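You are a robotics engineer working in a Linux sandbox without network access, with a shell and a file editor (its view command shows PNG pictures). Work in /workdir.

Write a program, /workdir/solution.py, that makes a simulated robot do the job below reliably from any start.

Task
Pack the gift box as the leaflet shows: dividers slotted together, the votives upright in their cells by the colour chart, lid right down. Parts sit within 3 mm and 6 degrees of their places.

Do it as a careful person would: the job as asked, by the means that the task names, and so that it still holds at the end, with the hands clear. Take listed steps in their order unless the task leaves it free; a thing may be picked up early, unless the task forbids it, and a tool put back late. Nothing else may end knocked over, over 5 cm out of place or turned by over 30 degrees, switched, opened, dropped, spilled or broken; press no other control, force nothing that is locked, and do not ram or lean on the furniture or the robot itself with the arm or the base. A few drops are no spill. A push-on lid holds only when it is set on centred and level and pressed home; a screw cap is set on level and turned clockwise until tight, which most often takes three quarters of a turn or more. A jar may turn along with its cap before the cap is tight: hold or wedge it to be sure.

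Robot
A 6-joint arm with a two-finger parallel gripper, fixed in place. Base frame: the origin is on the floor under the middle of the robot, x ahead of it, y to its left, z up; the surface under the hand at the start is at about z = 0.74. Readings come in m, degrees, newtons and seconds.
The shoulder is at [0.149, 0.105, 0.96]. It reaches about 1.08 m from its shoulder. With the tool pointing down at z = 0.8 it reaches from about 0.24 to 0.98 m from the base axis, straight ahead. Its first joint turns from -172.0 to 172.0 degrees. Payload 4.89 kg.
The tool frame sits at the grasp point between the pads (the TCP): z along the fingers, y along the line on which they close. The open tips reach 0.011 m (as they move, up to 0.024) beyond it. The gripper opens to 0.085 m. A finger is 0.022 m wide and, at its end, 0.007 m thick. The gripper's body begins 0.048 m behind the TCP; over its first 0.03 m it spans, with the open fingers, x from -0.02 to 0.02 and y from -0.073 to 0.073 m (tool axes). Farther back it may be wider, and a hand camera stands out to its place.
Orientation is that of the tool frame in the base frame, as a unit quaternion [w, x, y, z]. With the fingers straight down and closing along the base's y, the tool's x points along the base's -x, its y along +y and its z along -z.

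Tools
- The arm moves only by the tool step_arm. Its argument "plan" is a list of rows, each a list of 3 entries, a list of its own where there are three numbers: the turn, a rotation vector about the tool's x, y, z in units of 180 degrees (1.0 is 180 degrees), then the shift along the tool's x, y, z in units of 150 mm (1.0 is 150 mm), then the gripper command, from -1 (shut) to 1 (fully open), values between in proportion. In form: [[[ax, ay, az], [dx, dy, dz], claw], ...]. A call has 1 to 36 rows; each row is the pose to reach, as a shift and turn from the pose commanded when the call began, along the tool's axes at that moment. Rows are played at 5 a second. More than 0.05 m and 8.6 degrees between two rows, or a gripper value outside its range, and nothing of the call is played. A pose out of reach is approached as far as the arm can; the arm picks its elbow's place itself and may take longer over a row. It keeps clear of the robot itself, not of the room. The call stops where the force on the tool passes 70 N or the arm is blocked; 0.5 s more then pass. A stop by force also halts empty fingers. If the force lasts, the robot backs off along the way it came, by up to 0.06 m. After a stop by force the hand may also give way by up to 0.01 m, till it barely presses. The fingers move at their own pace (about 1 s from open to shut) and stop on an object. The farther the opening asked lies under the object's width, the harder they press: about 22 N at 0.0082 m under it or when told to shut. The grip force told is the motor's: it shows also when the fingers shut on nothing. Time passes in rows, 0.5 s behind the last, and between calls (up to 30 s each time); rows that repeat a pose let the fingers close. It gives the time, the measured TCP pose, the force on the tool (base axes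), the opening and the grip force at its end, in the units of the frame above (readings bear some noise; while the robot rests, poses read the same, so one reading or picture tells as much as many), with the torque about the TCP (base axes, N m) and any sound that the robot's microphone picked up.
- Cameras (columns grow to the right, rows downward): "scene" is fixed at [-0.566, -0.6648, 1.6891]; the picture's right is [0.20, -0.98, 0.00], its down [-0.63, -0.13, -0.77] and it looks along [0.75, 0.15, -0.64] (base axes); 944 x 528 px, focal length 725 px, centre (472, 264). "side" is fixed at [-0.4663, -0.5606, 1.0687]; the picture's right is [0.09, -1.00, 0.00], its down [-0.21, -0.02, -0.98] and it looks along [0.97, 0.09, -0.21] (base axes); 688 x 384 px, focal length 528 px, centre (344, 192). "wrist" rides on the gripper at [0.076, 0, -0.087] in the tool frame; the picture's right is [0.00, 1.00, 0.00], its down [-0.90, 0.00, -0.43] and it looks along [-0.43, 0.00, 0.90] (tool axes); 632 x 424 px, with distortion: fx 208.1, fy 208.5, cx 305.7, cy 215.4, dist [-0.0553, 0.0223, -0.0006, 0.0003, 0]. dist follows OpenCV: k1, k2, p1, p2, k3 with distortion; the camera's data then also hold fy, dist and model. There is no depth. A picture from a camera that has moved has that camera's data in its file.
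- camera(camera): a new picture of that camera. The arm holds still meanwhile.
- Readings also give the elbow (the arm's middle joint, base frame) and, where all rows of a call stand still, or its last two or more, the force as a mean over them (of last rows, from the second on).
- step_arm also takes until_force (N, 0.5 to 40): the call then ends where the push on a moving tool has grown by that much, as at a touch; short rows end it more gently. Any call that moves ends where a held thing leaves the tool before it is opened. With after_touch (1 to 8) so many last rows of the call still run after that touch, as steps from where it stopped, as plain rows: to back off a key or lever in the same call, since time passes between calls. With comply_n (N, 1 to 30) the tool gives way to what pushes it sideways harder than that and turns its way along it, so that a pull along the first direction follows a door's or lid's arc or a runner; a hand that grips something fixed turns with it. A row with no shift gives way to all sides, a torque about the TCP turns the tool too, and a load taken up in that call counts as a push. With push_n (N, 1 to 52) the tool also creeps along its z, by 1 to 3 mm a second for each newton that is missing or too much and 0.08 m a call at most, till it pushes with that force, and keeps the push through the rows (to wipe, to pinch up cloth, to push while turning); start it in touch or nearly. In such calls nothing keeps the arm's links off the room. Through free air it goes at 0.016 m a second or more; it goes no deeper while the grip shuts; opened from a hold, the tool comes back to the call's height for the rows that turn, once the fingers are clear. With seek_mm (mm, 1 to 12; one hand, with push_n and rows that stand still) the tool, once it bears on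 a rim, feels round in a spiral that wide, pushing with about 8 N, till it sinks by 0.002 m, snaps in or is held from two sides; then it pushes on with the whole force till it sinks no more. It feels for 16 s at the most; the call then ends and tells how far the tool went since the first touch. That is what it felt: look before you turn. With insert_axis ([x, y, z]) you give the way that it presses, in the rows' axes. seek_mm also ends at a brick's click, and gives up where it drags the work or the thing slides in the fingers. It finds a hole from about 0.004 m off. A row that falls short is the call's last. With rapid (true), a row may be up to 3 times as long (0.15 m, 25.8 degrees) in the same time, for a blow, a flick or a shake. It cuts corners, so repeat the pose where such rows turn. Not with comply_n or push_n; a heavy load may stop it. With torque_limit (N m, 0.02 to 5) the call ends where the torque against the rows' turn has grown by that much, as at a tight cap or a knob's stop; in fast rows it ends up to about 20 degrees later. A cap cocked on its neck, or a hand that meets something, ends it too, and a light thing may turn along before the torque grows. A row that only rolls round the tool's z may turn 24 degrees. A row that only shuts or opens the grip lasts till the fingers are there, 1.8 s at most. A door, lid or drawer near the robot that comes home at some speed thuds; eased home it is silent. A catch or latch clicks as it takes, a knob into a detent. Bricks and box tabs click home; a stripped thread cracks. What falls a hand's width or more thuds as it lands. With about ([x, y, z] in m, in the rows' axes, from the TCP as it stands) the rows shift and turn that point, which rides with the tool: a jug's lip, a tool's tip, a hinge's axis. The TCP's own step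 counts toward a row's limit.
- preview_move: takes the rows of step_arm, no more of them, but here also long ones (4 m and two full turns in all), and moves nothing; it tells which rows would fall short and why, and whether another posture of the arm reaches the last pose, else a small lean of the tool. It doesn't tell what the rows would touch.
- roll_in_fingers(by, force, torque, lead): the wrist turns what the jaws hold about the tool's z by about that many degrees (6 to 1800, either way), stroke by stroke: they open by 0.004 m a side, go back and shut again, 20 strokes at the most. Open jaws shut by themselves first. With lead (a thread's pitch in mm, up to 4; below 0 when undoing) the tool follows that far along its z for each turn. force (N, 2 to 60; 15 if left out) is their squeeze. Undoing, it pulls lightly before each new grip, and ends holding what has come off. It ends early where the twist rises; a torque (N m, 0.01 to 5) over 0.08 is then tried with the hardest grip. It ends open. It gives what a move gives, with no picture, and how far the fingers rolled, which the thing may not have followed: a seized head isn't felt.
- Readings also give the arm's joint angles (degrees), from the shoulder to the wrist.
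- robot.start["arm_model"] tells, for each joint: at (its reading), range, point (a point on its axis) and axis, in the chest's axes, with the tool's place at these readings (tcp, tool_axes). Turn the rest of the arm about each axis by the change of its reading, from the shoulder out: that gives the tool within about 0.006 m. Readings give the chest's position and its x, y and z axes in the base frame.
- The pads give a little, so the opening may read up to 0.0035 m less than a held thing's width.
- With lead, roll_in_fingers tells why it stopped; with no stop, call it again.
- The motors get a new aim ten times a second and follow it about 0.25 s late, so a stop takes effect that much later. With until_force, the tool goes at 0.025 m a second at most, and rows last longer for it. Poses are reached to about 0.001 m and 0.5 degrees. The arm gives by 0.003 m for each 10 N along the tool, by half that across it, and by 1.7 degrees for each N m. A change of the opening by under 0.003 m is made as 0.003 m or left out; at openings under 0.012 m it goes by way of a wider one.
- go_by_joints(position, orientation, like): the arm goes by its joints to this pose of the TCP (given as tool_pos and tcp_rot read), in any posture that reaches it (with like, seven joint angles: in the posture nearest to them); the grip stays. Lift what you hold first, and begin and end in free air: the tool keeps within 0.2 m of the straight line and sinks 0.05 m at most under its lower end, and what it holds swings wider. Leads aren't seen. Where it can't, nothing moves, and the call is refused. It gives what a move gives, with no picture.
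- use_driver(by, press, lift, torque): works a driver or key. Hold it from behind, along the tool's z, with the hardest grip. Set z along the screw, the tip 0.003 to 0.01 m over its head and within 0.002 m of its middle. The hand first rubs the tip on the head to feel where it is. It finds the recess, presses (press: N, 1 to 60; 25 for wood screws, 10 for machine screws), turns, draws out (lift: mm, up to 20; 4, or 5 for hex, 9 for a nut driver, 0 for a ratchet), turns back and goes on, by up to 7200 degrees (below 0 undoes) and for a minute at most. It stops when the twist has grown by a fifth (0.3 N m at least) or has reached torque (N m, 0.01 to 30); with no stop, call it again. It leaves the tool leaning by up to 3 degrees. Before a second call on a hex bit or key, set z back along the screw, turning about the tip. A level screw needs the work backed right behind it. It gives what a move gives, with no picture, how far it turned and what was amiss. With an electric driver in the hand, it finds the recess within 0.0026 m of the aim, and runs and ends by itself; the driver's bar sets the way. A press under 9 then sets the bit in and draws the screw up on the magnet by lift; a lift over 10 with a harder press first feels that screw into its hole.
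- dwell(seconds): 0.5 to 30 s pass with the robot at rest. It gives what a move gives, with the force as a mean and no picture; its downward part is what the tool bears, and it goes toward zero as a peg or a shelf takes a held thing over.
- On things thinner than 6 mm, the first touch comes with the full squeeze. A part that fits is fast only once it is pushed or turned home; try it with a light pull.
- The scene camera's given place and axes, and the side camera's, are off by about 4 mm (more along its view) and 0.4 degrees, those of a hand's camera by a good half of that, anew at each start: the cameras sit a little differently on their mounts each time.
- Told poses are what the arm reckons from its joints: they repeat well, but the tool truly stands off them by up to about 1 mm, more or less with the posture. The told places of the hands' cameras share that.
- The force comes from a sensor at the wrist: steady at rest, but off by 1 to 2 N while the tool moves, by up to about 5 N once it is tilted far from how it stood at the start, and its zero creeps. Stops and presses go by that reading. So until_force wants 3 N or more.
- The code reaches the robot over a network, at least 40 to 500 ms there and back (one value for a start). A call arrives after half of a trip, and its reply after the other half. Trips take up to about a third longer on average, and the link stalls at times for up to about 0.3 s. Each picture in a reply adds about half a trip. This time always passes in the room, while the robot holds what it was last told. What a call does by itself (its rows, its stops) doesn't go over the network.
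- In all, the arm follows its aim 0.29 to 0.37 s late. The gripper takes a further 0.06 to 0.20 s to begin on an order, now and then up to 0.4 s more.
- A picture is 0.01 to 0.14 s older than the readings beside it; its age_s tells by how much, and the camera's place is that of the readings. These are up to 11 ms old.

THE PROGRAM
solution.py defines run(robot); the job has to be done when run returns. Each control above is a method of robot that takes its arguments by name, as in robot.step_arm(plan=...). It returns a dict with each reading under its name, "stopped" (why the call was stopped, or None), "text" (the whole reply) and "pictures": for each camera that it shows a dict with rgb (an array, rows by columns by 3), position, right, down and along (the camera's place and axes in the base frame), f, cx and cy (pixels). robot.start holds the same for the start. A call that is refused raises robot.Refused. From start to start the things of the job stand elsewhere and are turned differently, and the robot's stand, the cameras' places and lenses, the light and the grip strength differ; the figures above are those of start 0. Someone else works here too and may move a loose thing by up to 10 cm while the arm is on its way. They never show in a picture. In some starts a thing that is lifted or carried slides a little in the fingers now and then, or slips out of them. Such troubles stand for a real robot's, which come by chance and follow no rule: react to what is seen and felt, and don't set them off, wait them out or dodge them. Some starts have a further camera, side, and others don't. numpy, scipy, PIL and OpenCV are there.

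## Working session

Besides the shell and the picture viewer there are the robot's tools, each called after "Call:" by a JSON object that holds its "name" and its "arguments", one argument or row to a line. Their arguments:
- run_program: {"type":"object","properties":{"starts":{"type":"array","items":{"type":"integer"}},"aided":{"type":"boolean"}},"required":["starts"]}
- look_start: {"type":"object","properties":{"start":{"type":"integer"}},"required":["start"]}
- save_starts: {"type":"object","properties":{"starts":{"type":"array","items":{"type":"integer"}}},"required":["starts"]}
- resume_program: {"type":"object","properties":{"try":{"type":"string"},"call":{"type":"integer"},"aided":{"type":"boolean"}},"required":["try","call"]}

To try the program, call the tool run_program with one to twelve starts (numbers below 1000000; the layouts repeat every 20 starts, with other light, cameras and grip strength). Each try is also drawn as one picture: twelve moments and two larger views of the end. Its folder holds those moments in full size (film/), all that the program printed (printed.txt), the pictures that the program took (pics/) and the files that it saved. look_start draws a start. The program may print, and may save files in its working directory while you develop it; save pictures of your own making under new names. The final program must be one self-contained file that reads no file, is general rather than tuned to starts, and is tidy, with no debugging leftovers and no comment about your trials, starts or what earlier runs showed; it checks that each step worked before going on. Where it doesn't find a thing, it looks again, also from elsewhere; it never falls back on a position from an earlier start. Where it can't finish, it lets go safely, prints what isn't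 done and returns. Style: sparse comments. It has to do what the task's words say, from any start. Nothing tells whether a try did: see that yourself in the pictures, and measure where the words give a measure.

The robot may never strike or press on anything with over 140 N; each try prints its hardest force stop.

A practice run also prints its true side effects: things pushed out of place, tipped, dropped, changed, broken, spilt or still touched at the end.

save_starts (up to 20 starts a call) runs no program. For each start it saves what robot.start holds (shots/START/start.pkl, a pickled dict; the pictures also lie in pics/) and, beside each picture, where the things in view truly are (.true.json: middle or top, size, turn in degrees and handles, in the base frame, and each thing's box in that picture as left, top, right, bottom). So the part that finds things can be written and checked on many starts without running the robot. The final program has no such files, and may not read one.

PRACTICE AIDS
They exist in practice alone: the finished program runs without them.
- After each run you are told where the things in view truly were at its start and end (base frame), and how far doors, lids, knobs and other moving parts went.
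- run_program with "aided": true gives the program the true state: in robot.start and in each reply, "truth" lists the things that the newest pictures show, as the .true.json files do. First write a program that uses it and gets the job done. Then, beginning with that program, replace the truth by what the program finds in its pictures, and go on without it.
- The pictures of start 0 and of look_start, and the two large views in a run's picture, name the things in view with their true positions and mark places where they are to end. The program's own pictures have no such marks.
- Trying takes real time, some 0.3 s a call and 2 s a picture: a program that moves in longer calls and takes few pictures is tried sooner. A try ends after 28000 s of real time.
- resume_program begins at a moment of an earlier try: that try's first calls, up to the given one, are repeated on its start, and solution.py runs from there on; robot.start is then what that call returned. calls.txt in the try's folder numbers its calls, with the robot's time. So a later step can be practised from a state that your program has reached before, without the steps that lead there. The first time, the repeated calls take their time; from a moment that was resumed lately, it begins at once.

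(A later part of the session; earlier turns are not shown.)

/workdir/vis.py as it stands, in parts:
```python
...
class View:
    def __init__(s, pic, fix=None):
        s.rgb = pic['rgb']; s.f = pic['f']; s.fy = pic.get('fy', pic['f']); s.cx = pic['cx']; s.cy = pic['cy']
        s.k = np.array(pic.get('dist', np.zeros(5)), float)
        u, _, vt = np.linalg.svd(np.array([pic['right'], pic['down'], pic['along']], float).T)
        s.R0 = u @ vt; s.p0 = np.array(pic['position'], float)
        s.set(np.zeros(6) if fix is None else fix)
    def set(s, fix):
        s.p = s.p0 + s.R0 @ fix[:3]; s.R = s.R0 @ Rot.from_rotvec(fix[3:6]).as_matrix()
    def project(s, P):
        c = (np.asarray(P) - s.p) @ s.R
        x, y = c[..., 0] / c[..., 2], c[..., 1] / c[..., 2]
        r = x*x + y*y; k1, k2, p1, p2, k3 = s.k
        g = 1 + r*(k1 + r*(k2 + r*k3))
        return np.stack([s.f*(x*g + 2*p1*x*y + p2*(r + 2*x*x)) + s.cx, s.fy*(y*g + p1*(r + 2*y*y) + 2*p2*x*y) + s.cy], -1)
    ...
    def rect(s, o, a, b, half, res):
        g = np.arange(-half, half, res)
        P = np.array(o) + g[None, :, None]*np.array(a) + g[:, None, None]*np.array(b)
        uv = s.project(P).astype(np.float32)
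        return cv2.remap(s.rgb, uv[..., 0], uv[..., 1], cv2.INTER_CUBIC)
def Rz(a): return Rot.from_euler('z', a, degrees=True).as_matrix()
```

View /workdir/pics/a.png

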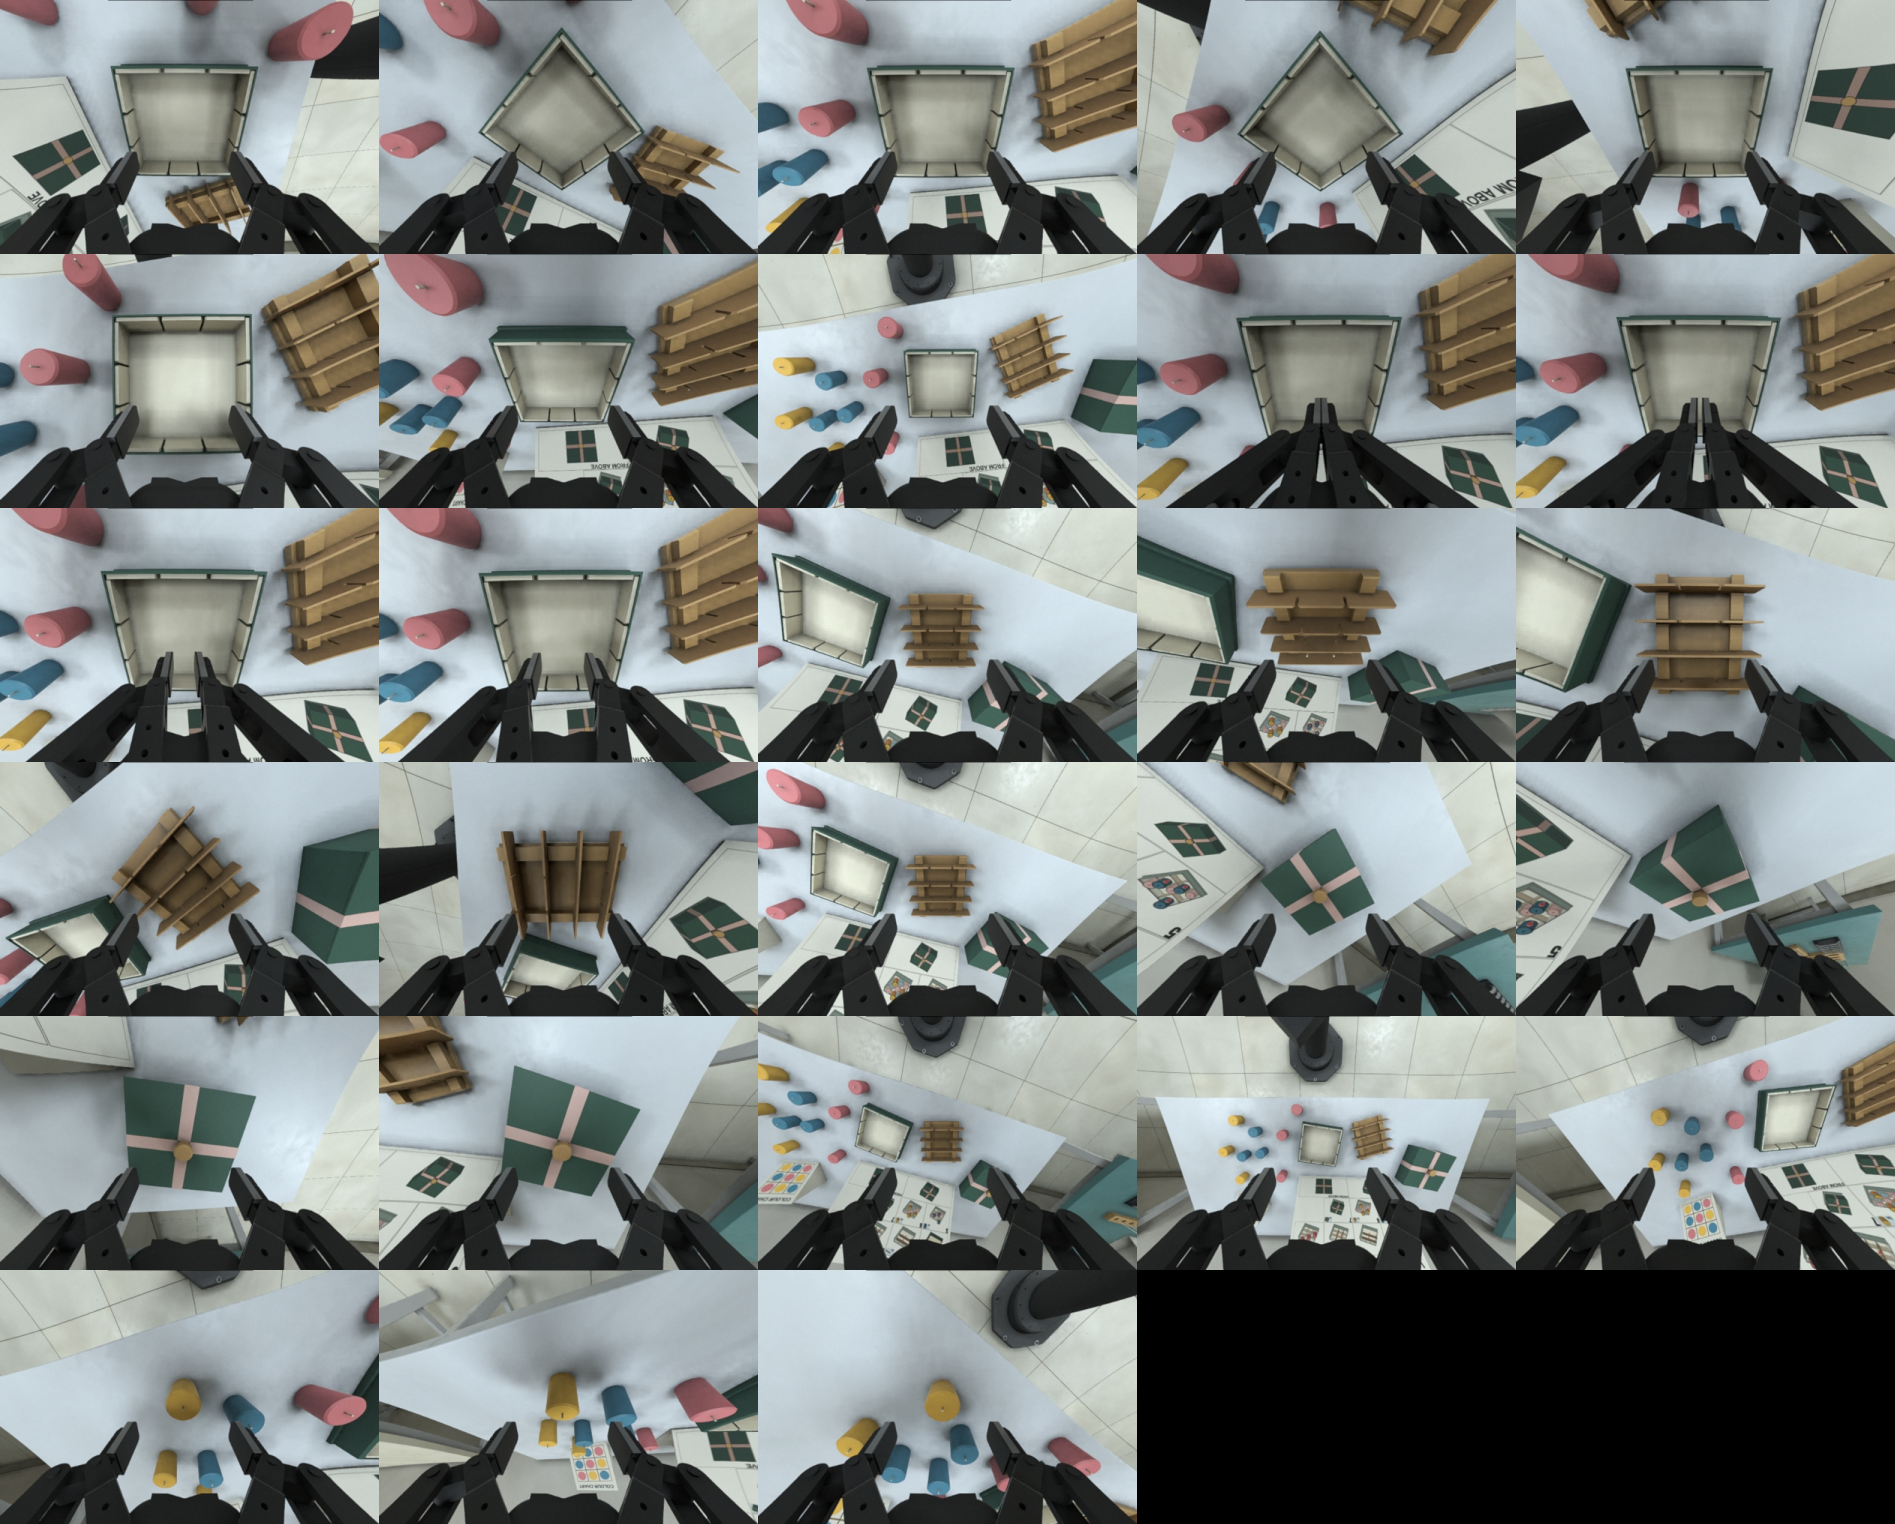

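View /workdir/pics/b.png

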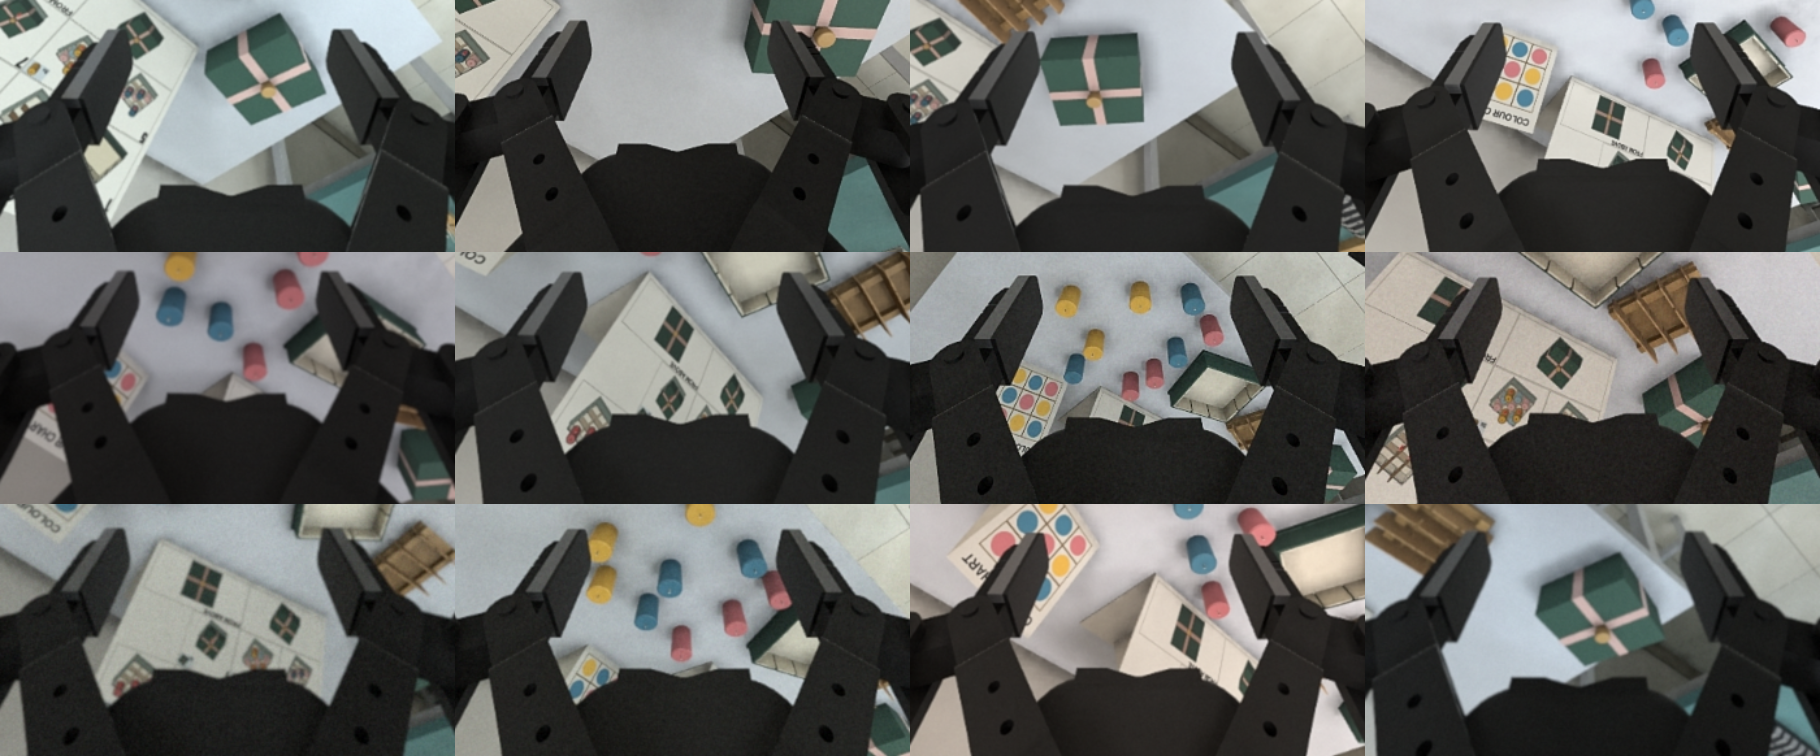

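```bash
cd /workdir; cat > t2.py <<'E'
from vis import *
S=pickle.load(open('runs/004_start0/shots.pkl','rb'))
R=Rz(-144)
out=[]
for i in (5,2):
    v=View(S[i][1]); im=v.rect([.46,-.407,.78],R[:,0],-R[:,1],.09,.0002)
    for k in range(-80,81,10):
        x=int((k+90)*5); cv2.line(im,(x,0),(x,8),(255,0,0),1); cv2.line(im,(0,x),(8,x),(255,0,0),1)
    out.append(im)
cv2.imwrite('pics/a.png',np.hstack(out)[...,::-1])
crops=[S[6][1]['rgb'][100:200,170:330],S[8][1]['rgb'][85:185,160:320],S[13][1]['rgb'][95:195,170:330],S[26][1]['rgb'][150:250,230:390],S[19][1]['rgb'][160:260,230:390],S[15][1]['rgb'][60:160,230:390]]
crops=[cv2.resize(c,None,fx=4,fy=4,interpolation=cv2.INTER_CUBIC) for c in crops]
cv2.imwrite('pics/b.png',np.vstack([np.hstack(crops[:3]),np.hstack(crops[3:])])[...,::-1])
E
python3 t2.py
```

```text
(no output)
```

View /workdir/pics/a.png

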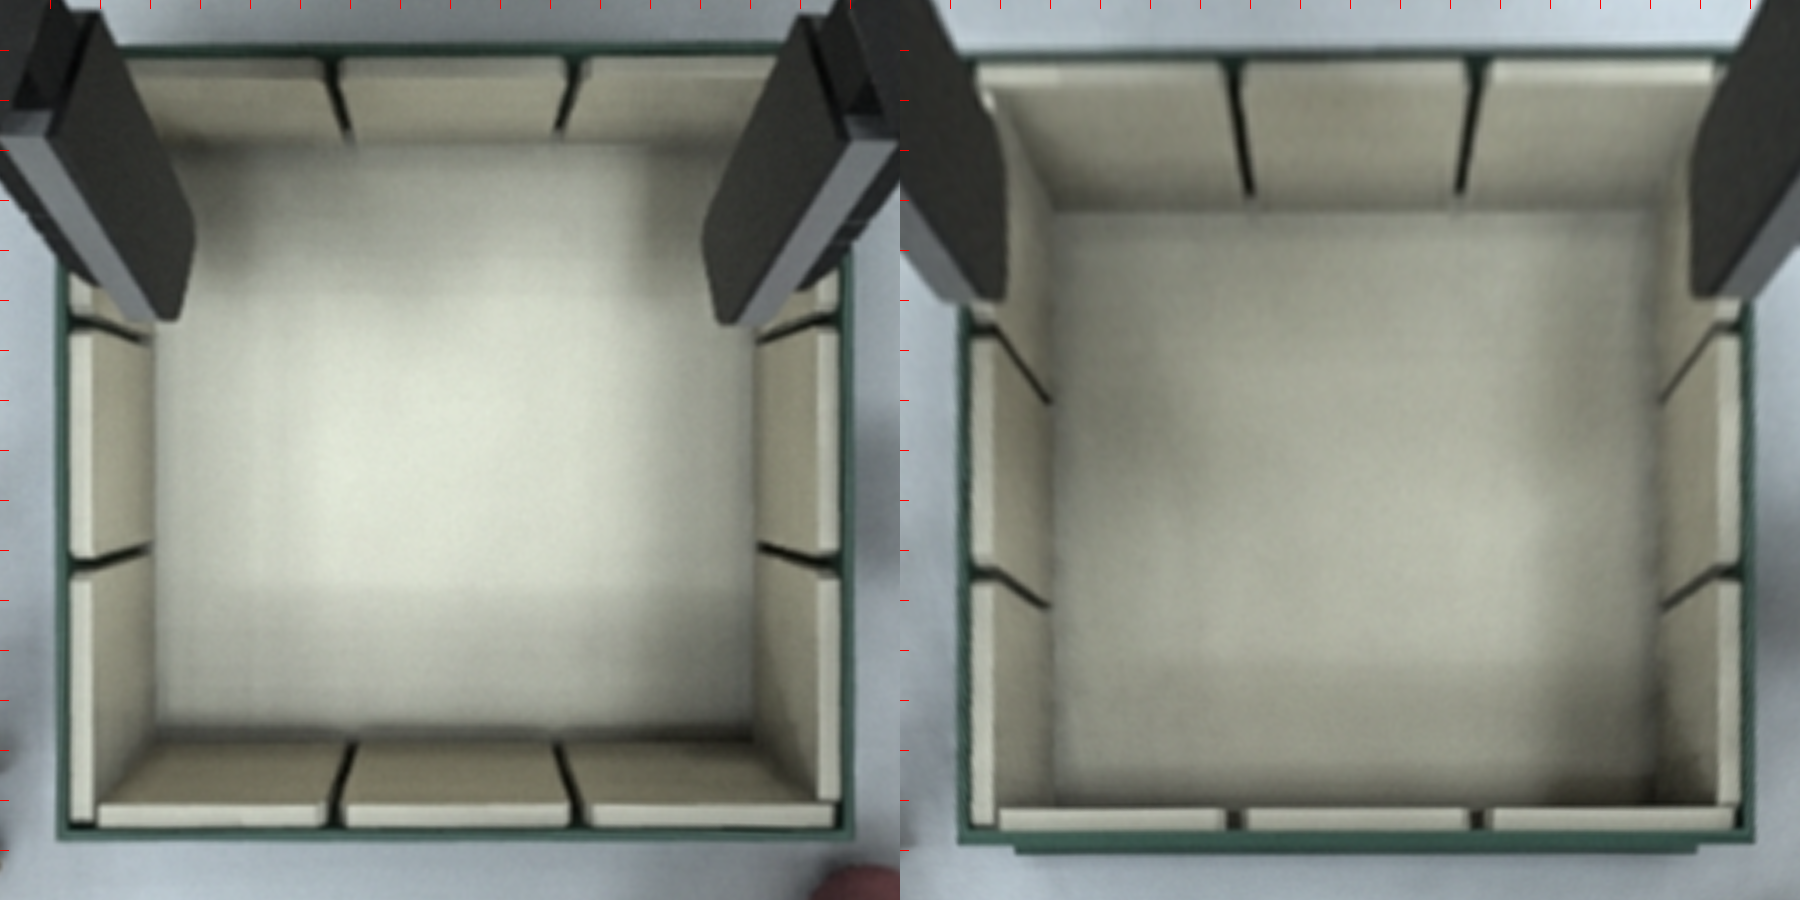

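View /workdir/pics/b.png

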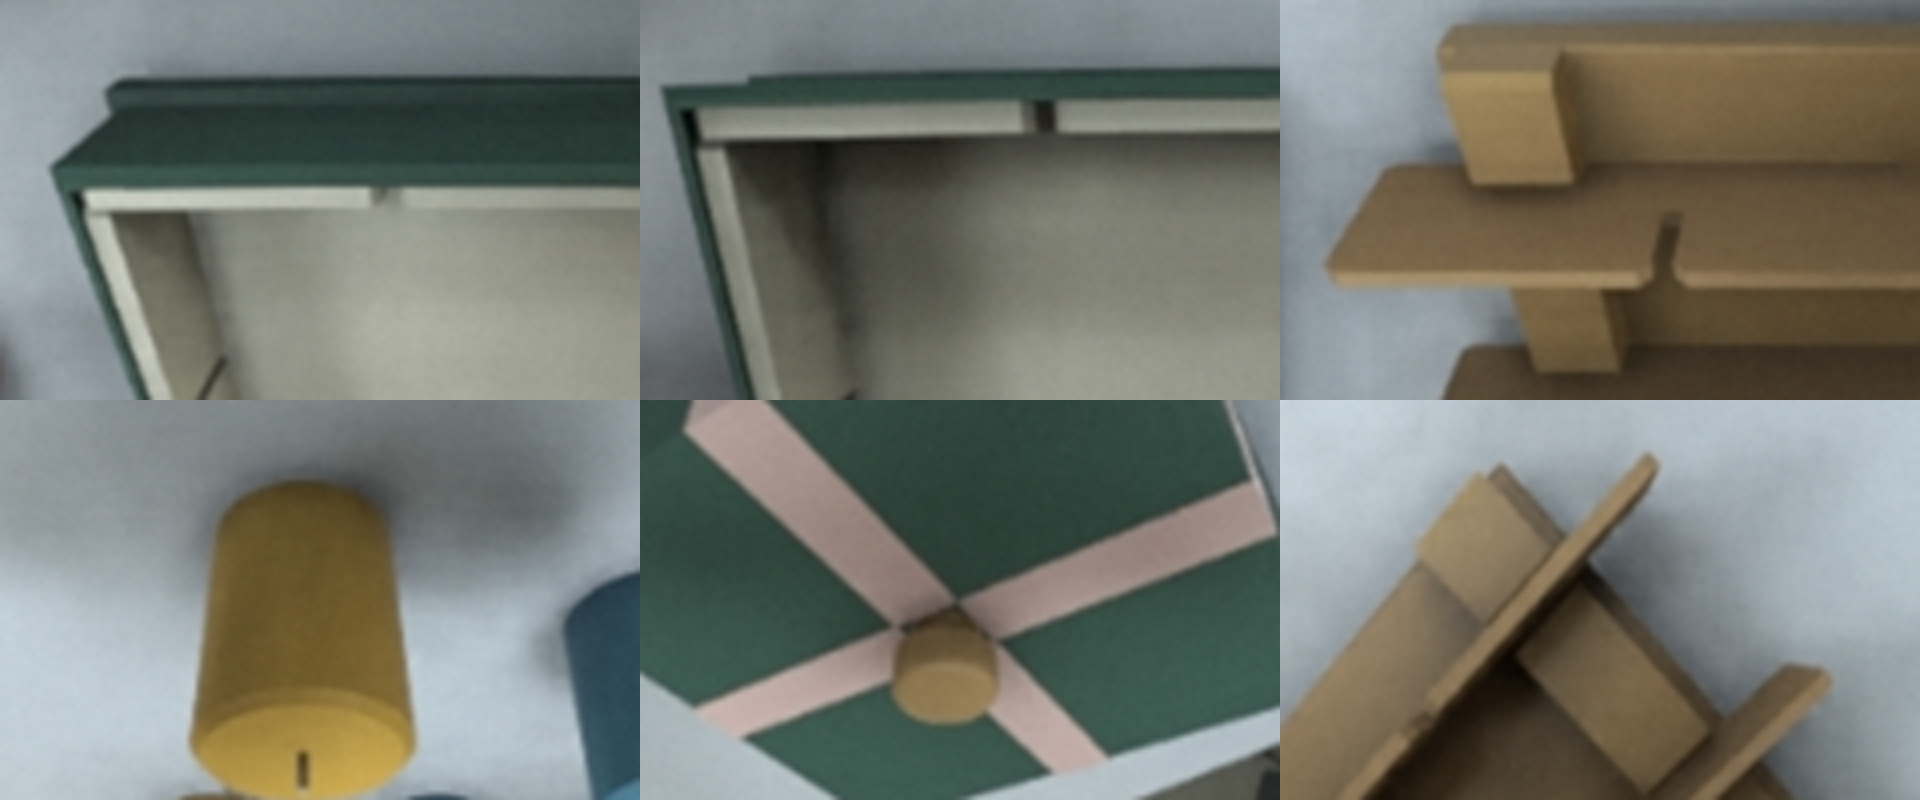

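```bash
cd /workdir; cat >> vis.py <<'E'

CAM_P = np.array([0.0757, 0, -0.0872]); _s,_c = .4306, np.sqrt(1-.4306**2)
CAM_R = np.array([[0,1,0],[-_c,0,-_s],[-_s,0,_c]]).T
def tool_of(v):
    R = v.R0 @ CAM_R.T
    return v.p0 - R @ CAM_P, R
def hand_mask(v, w):
    p, R = tool_of(v); m = np.zeros(v.rgb.shape[:2], np.uint8)
    tip = .026 - .012*(w/.085)**2.5
    for sg in (1,-1):
        h = w/2
        for part in ([(x, sg*y, z) for x in (-.013,.013) for y,z in ((h-.002,tip),(h+.010,tip),(h+.017,tip-.022),(h-.002,tip-.042),(h+.017,tip-.042))],
                     [(x, sg*y, z) for x in (-.021,.021) for y,z in ((h+.002,tip-.039),(h+.036,tip-.039),(h+.036+.3*(.085-w),-.06),(.076,-.08),(.0,-.1),(h*.5,-.055))],
                     [(x, sg*y, z) for x in (-.03,.03) for y,z in ((0,-.066),(.04,-.066),(.04,-.09),(0,-.09))]):
            uv = v.project(p + np.array(part) @ R.T)
            cv2.fillConvexPoly(m, cv2.convexHull(np.clip(uv,-3000,3000).astype(np.int32)), 1)
    m[:4] = 1
    return m
def profiles(v, img, P, T, D, reach, step=.25):
    uv = v.project(P); t = v.project(P + 1e-4*T) - uv; t /= np.linalg.norm(t,axis=1)[:,None]
    n = t[:, ::-1]*[1,-1]; n *= np.sign(((v.project(P + 1e-4*D) - uv)*n).sum(1))[:,None]
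    s = np.arange(-reach, reach+1e-9, step)
    g = uv[:,None,None] + s[None,:,None,None]*n[:,None,None] + np.array([-1,0,1.])[None,None,:,None]*t[:,None,None]
    pr = ndi.map_coordinates(img, [g[...,1], g[...,0]], order=3, mode='nearest', prefilter=False).mean(2)
    return uv, n, s, pr
def peak(sc, s):
    i = np.clip(sc[:,1:-1].argmax(1)+1, 1, len(s)-2); r = np.arange(len(sc))
    a,b,c = sc[r,i-1], sc[r,i], sc[r,i+1]
    ok = (b>=a)&(b>=c)
    return s[i] + np.clip(.5*(a-c)/np.minimum(a-2*b+c,-1e-9),-1,1)*(s[1]-s[0]), b*ok
E
cat > t3.py <<'E'
from vis import *
import sys
S=pickle.load(open(sys.argv[1],'rb'))
S=[s for s in S if s[0]=='box']
V=[View(s[1]) for s in S]
for v,s in zip(V,S):
    v.g=v.rgb.astype(np.float32).mean(2); v.mask=hand_mask(v,s[2]['gripper_width'])
b=[t for t in S[0][2]['truth'] if t['name']=='gift box'][0] if S[0][2].get('truth') else {'centre':[.46,-.407],'yaw':-144}
names='cx cy cz rx ry rz x y yaw z aout ain zl al g bias u v'.split()
x=np.array([0,0,0,0,0,0,b['centre'][0]*1e3,b['centre'][1]*1e3,b['yaw'],780,78,76,780,71.5,24,0,0,0.])
def model(x):
    P=[];T=[];D=[];K=[]
    for k in range(4):
        R=Rz(x[8]+90*k); o=np.array([x[6],x[7],0])
        for t in np.arange(-68,69,4.):
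            P.append(o+R@[x[10],t,x[9]]);T.append(R[:,1]);D.append(R[:,0]);K.append(0)
            if abs(abs(t)-24)>5:
                P.append(o+R@[x[11],t,x[12]]);T.append(R[:,1]);D.append(-R[:,0]);K.append(1)
                P.append(o+R@[x[13],t,x[12]]);T.append(R[:,1]);D.append(R[:,0]);K.append(2)
        for sg in(1,-1):
            for z in np.arange(6,28,3):
                P.append(o+R@[x[13],sg*x[14],x[12]-z]);T.append(R[:,2]);D.append(R[:,1]);K.append(3+0)
    return np.array(P)/1e3,np.array(T),np.array(D),np.array(K)
fix=lambda x:np.r_[x[:3]/1e3,np.radians(x[3:6])]
for it,reach in enumerate((7,5,3,2,2,2)):
    P,T,D,K=model(x); obs=[]
    for v in V:
        v.set(fix(x))
        uv,n,s,pr=profiles(v,v.g,P,T,D,reach+1)
        gr=ndi.gaussian_filter1d(pr,1.5,axis=1,order=1)*4
        gr2=ndi.gaussian_filter1d(pr,2.5,axis=1,order=2)*16
        d,st=peak(np.where((K==3)[:,None],gr2,gr),s)
        ui=np.clip(uv.round().astype(int),0,[631,423])
        ok=(st>4)&(v.mask[ui[:,1],ui[:,0]]==0)&(uv[:,0]>5)&(uv[:,0]<626)
        c=((v.p-P)*D).sum(1)/np.linalg.norm(v.p-P,axis=1)
        ok&=np.where(K==0,c<-.15,np.where(K==1,c>-.02,np.where(K==2,(c<-.2)&(it>2),True)))
        Dn=np.cross(D,T); c=((v.p-P)*Dn).sum(1)/np.linalg.norm(v.p-P,axis=1); cl=((v.p-P)*D).sum(1)/np.linalg.norm(v.p-P,axis=1)
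        ok&=(K!=3)|((c<-.3)&(abs(cl)<.45*abs(c))&(it>1))
        obs.append((ok,uv+d[:,None]*n,n))
    def res(x,full=False):
        P,T,D,K=model(x); r=[]
        for v,(ok,m,n) in zip(V,obs):
            v.set(fix(x)); e=((v.project(P)+x[16:18]-m)*n).sum(1)+x[15]*(K<2); r.append(e[ok] if not full else np.where(ok,e,np.nan))
        if full: return np.array(r)
        return np.r_[np.concatenate(r),(x[:3])/10,x[3:6]/1,(x[9]-780)*.1,(x[12]-780)*.1,(x[13]-71.5)*.1,(x[14]-24)*.1,(x[16:18]+.5)*.3]
    x=least_squares(res,x,loss='soft_l1' if it<3 else 'cauchy',f_scale=.4).x
    print(dict(zip(names,x.round(2).tolist())))
r=res(x,True)
for k in range(4): print(k,np.nanmedian(abs(r[:,K==k])),np.isfinite(r[:,K==k]).sum())
print(np.nanmedian(abs(r),1).round(2))
for i,(v,(ok,m,n)) in enumerate(zip(V,obs)):
    P,T,D,K=model(x)
    def rs(d):
        Q=(P-P.mean(0))@Rz(d[3]).T+P.mean(0)+d[:3]/1e3
        return (((v.project(Q)+x[16:18]-m)*n).sum(1)+x[15]*(K<2))[ok]
    o=least_squares(rs,np.zeros(4),loss='cauchy',f_scale=.4); print(i,o.x.round(2),np.median(abs(o.fun)).round(2))
ims=[]
for i in (1,2,5,8):
    v=V[i]; im=cv2.resize(v.rgb,None,fx=1.5,fy=1.5); im[cv2.resize(v.mask,None,fx=1.5,fy=1.5)>0,0]+=40
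    ok,m,n=obs[i]
    for q in m[ok]: cv2.circle(im,tuple(((q+.5)*1.5).astype(int)),1,(255,0,0),-1)
    ims.append(im)
cv2.imwrite('pics/a.png',np.vstack([np.hstack(ims[:2]),np.hstack(ims[2:])])[...,::-1])
E
python3 t3.py runs/004_start0/shots.pkl
```

```text
{'cx': -0.85, 'cy': -1.54, 'cz': 6.24, 'rx': 0.06, 'ry': 0.14, 'rz': 0.18, 'x': 459.44, 'y': -407.55, 'yaw': -144.04, 'z': 777.33, 'aout': 77.74, 'ain': 74.98, 'zl': 777.35, 'al': 71.5, 'g': 24.0, 'bias': 0.09, 'u': -0.6, 'v': -0.27}
{'cx': -0.78, 'cy': -1.62, 'cz': 6.19, 'rx': -0.02, 'ry': 0.17, 'rz': 0.21, 'x': 459.44, 'y': -407.55, 'yaw': -144.06, 'z': 777.37, 'aout': 77.79, 'ain': 75.0, 'zl': 777.3, 'al': 71.5, 'g': 24.0, 'bias': 0.06, 'u': -0.39, 'v': -0.04}
{'cx': -0.87, 'cy': -1.65, 'cz': 5.9, 'rx': -0.01, 'ry': 0.17, 'rz': 0.17, 'x': 459.44, 'y': -407.54, 'yaw': -144.02, 'z': 777.34, 'aout': 77.9, 'ain': 75.17, 'zl': 777.37, 'al': 72.36, 'g': 24.16, 'bias': 0.14, 'u': -0.49, 'v': -0.11}
{'cx': -0.9, 'cy': -1.77, 'cz': 6.21, 'rx': -0.03, 'ry': 0.17, 'rz': 0.2, 'x': 459.42, 'y': -407.53, 'yaw': -144.05, 'z': 777.24, 'aout': 77.81, 'ain': 75.06, 'zl': 777.23, 'al': 70.89, 'g': 23.81, 'bias': 0.11, 'u': -0.54, 'v': -0.14}
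{'cx': -0.84, 'cy': -1.75, 'cz': 6.14, 'rx': 0.01, 'ry': 0.16, 'rz': 0.17, 'x': 459.42, 'y': -407.52, 'yaw': -144.02, 'z': 777.25, 'aout': 77.84, 'ain': 75.09, 'zl': 777.26, 'al': 70.84, 'g': 23.81, 'bias': 0.12, 'u': -0.5, 'v': -0.26}
{'cx': -0.84, 'cy': -1.75, 'cz': 6.14, 'rx': 0.01, 'ry': 0.16, 'rz': 0.17, 'x': 459.42, 'y': -407.52, 'yaw': -144.02, 'z': 777.25, 'aout': 77.84, 'ain': 75.09, 'zl': 777.26, 'al': 70.84, 'g': 23.81, 'bias': 0.12, 'u': -0.5, 'v': -0.26}
0 0.16315756817943575 946
1 0.1257658676870472 1038
2 0.1442266702786824 658
3 0.13816099044976643 148
[0.18 0.12 0.15 0.2  0.2  0.09 0.15 0.11 0.11 0.17 0.23 0.11]
0 [-0.08 -0.04 -0.27 -0.03] 0.09
1 [ 0.04 -0.01 -0.2   0.01] 0.1
2 [ 0.01 -0.2  -0.06  0.01] 0.07
3 [ 0.14 -0.11  0.22  0.01] 0.08
4 [-0.04  0.21  0.05 -0.03] 0.1
5 [ 0.    0.01 -0.02 -0.01] 0.09
6 [ 0.18 -0.24 -0.15  0.01] 0.12
7 [-0.07  0.13  0.33  0.01] 0.09
8 [0.09 0.   0.12 0.02] 0.07
9 [-0.1  -0.03  0.26 -0.01] 0.07
10 [0.15 0.13 0.1  0.01] 0.06
11 [-0.11  0.05 -0.02  0.01] 0.06
```

View /workdir/pics/a.png

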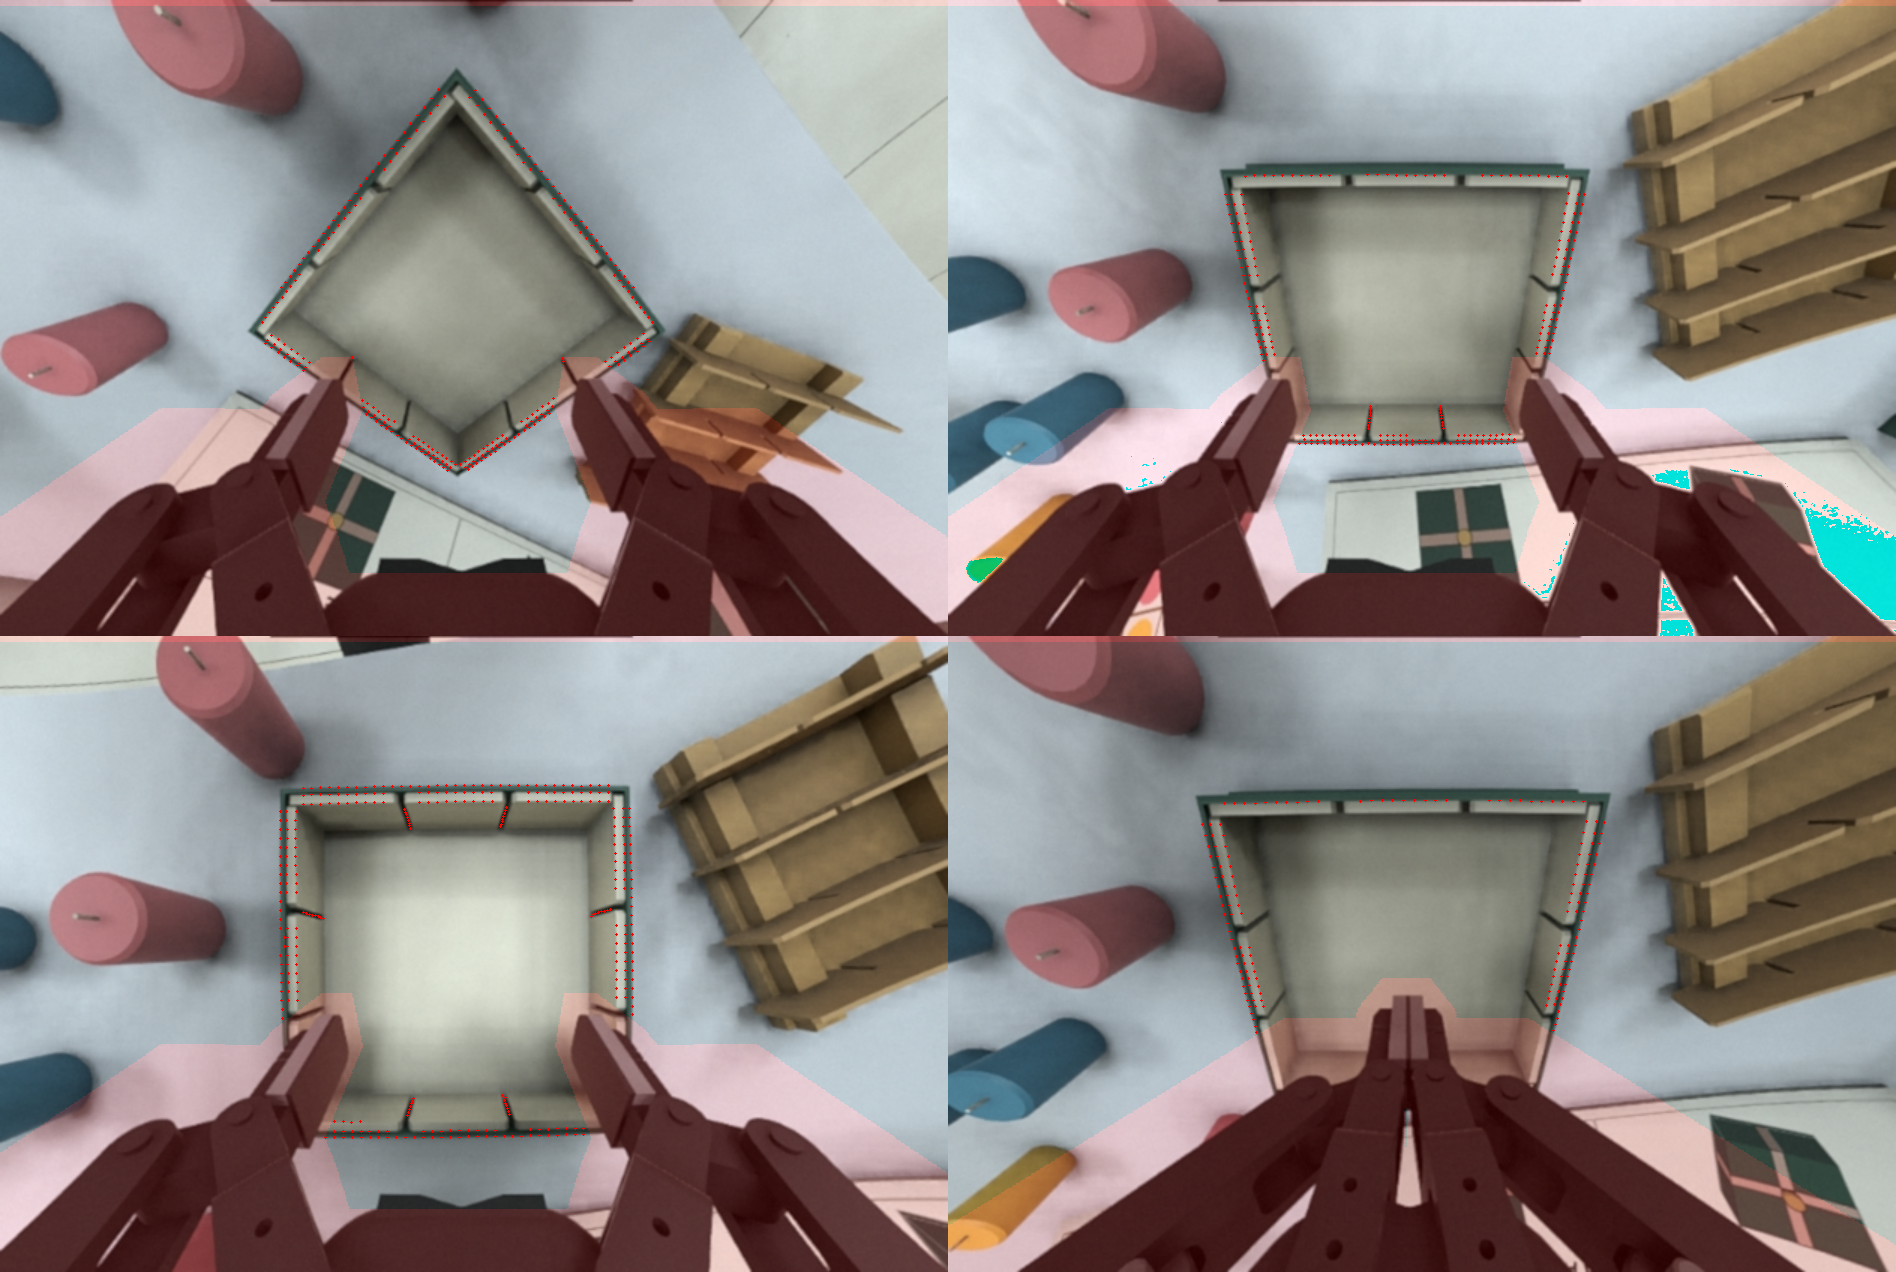

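```bash
cd /workdir; sed -i "s/s.cx = pic\['cx'\]; s.cy = pic\['cy'\]/s.cx = pic['cx']-.5; s.cy = pic['cy']-.5/" vis.py; sed -i 's/(x\[16:18\]+.5)\*.3/(x[16:18])*100/' t3.py; python3 t3.py runs/004_start0/shots.pkl | sed -n 6p
cat > t4.py <<'E'
from vis import *
S=pickle.load(open('runs/004_start0/shots.pkl','rb'))
FIX=np.r_[np.array([-.84,-1.75,6.1])/1e3,np.radians([-.05,.16,.17])]
def grid(im,half,res,step=.01):
    im=im.copy(); n=len(im)
    for k in np.arange(-round(half/step),round(half/step)+1):
        x=int(round((k*step+half)/res)); c=(255,0,0) if k else (255,255,0)
        im[:,max(x,0):x+1]=(im[:,max(x,0):x+1]*.6+np.array(c)*.4); im[max(x,0):x+1]=(im[max(x,0):x+1]*.6+np.array(c)*.4)
    return im
R=Rz(-118); out=[]
v=View(S[13][1],FIX); c=np.array([.5865,-.243,.76])
out.append(grid(v.rect(c-R[:,1]*.0615,R[:,0],[0,0,-1],.09,.0002),.09,.0002)[250:650])
out.append(grid(v.rect(c+R[:,1]*.0185,R[:,0],[0,0,-1],.09,.0002),.09,.0002)[250:650])
v=View(S[6][1],FIX); Rb=Rz(-144.03)
out.append(grid(v.rect(np.array([.45942,-.40752,.76])-Rb[:,1]*.078,Rb[:,0],[0,0,-1],.09,.0002),.09,.0002)[250:650])
out.append(grid(v.rect(np.array([.45942,-.40752,.76])+Rb[:,1]*.071,Rb[:,0],[0,0,-1],.09,.0002),.09,.0002)[250:650])
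v=View(S[16][1],FIX)
a=grid(v.rect([c[0],c[1],.782],R[:,0],-R[:,1],.09,.0002),.09,.0002)
v=View(S[14][1],FIX)
b=grid(v.rect([c[0],c[1],.762],R[:,0],-R[:,1],.09,.0002),.09,.0002)
cv2.imwrite('pics/a.png',np.vstack([np.hstack(out[:2]),np.hstack(out[2:]),np.hstack([a,b])])[...,::-1])
E
python3 t4.py
```

```text
{'cx': -0.84, 'cy': -1.77, 'cz': 6.09, 'rx': 0.06, 'ry': 0.16, 'rz': 0.17, 'x': 459.42, 'y': -407.52, 'yaw': -144.02, 'z': 777.27, 'aout': 77.86, 'ain': 75.11, 'zl': 777.29, 'al': 70.86, 'g': 23.8, 'bias': 0.13, 'u': -0.0, 'v': 0.0}
```

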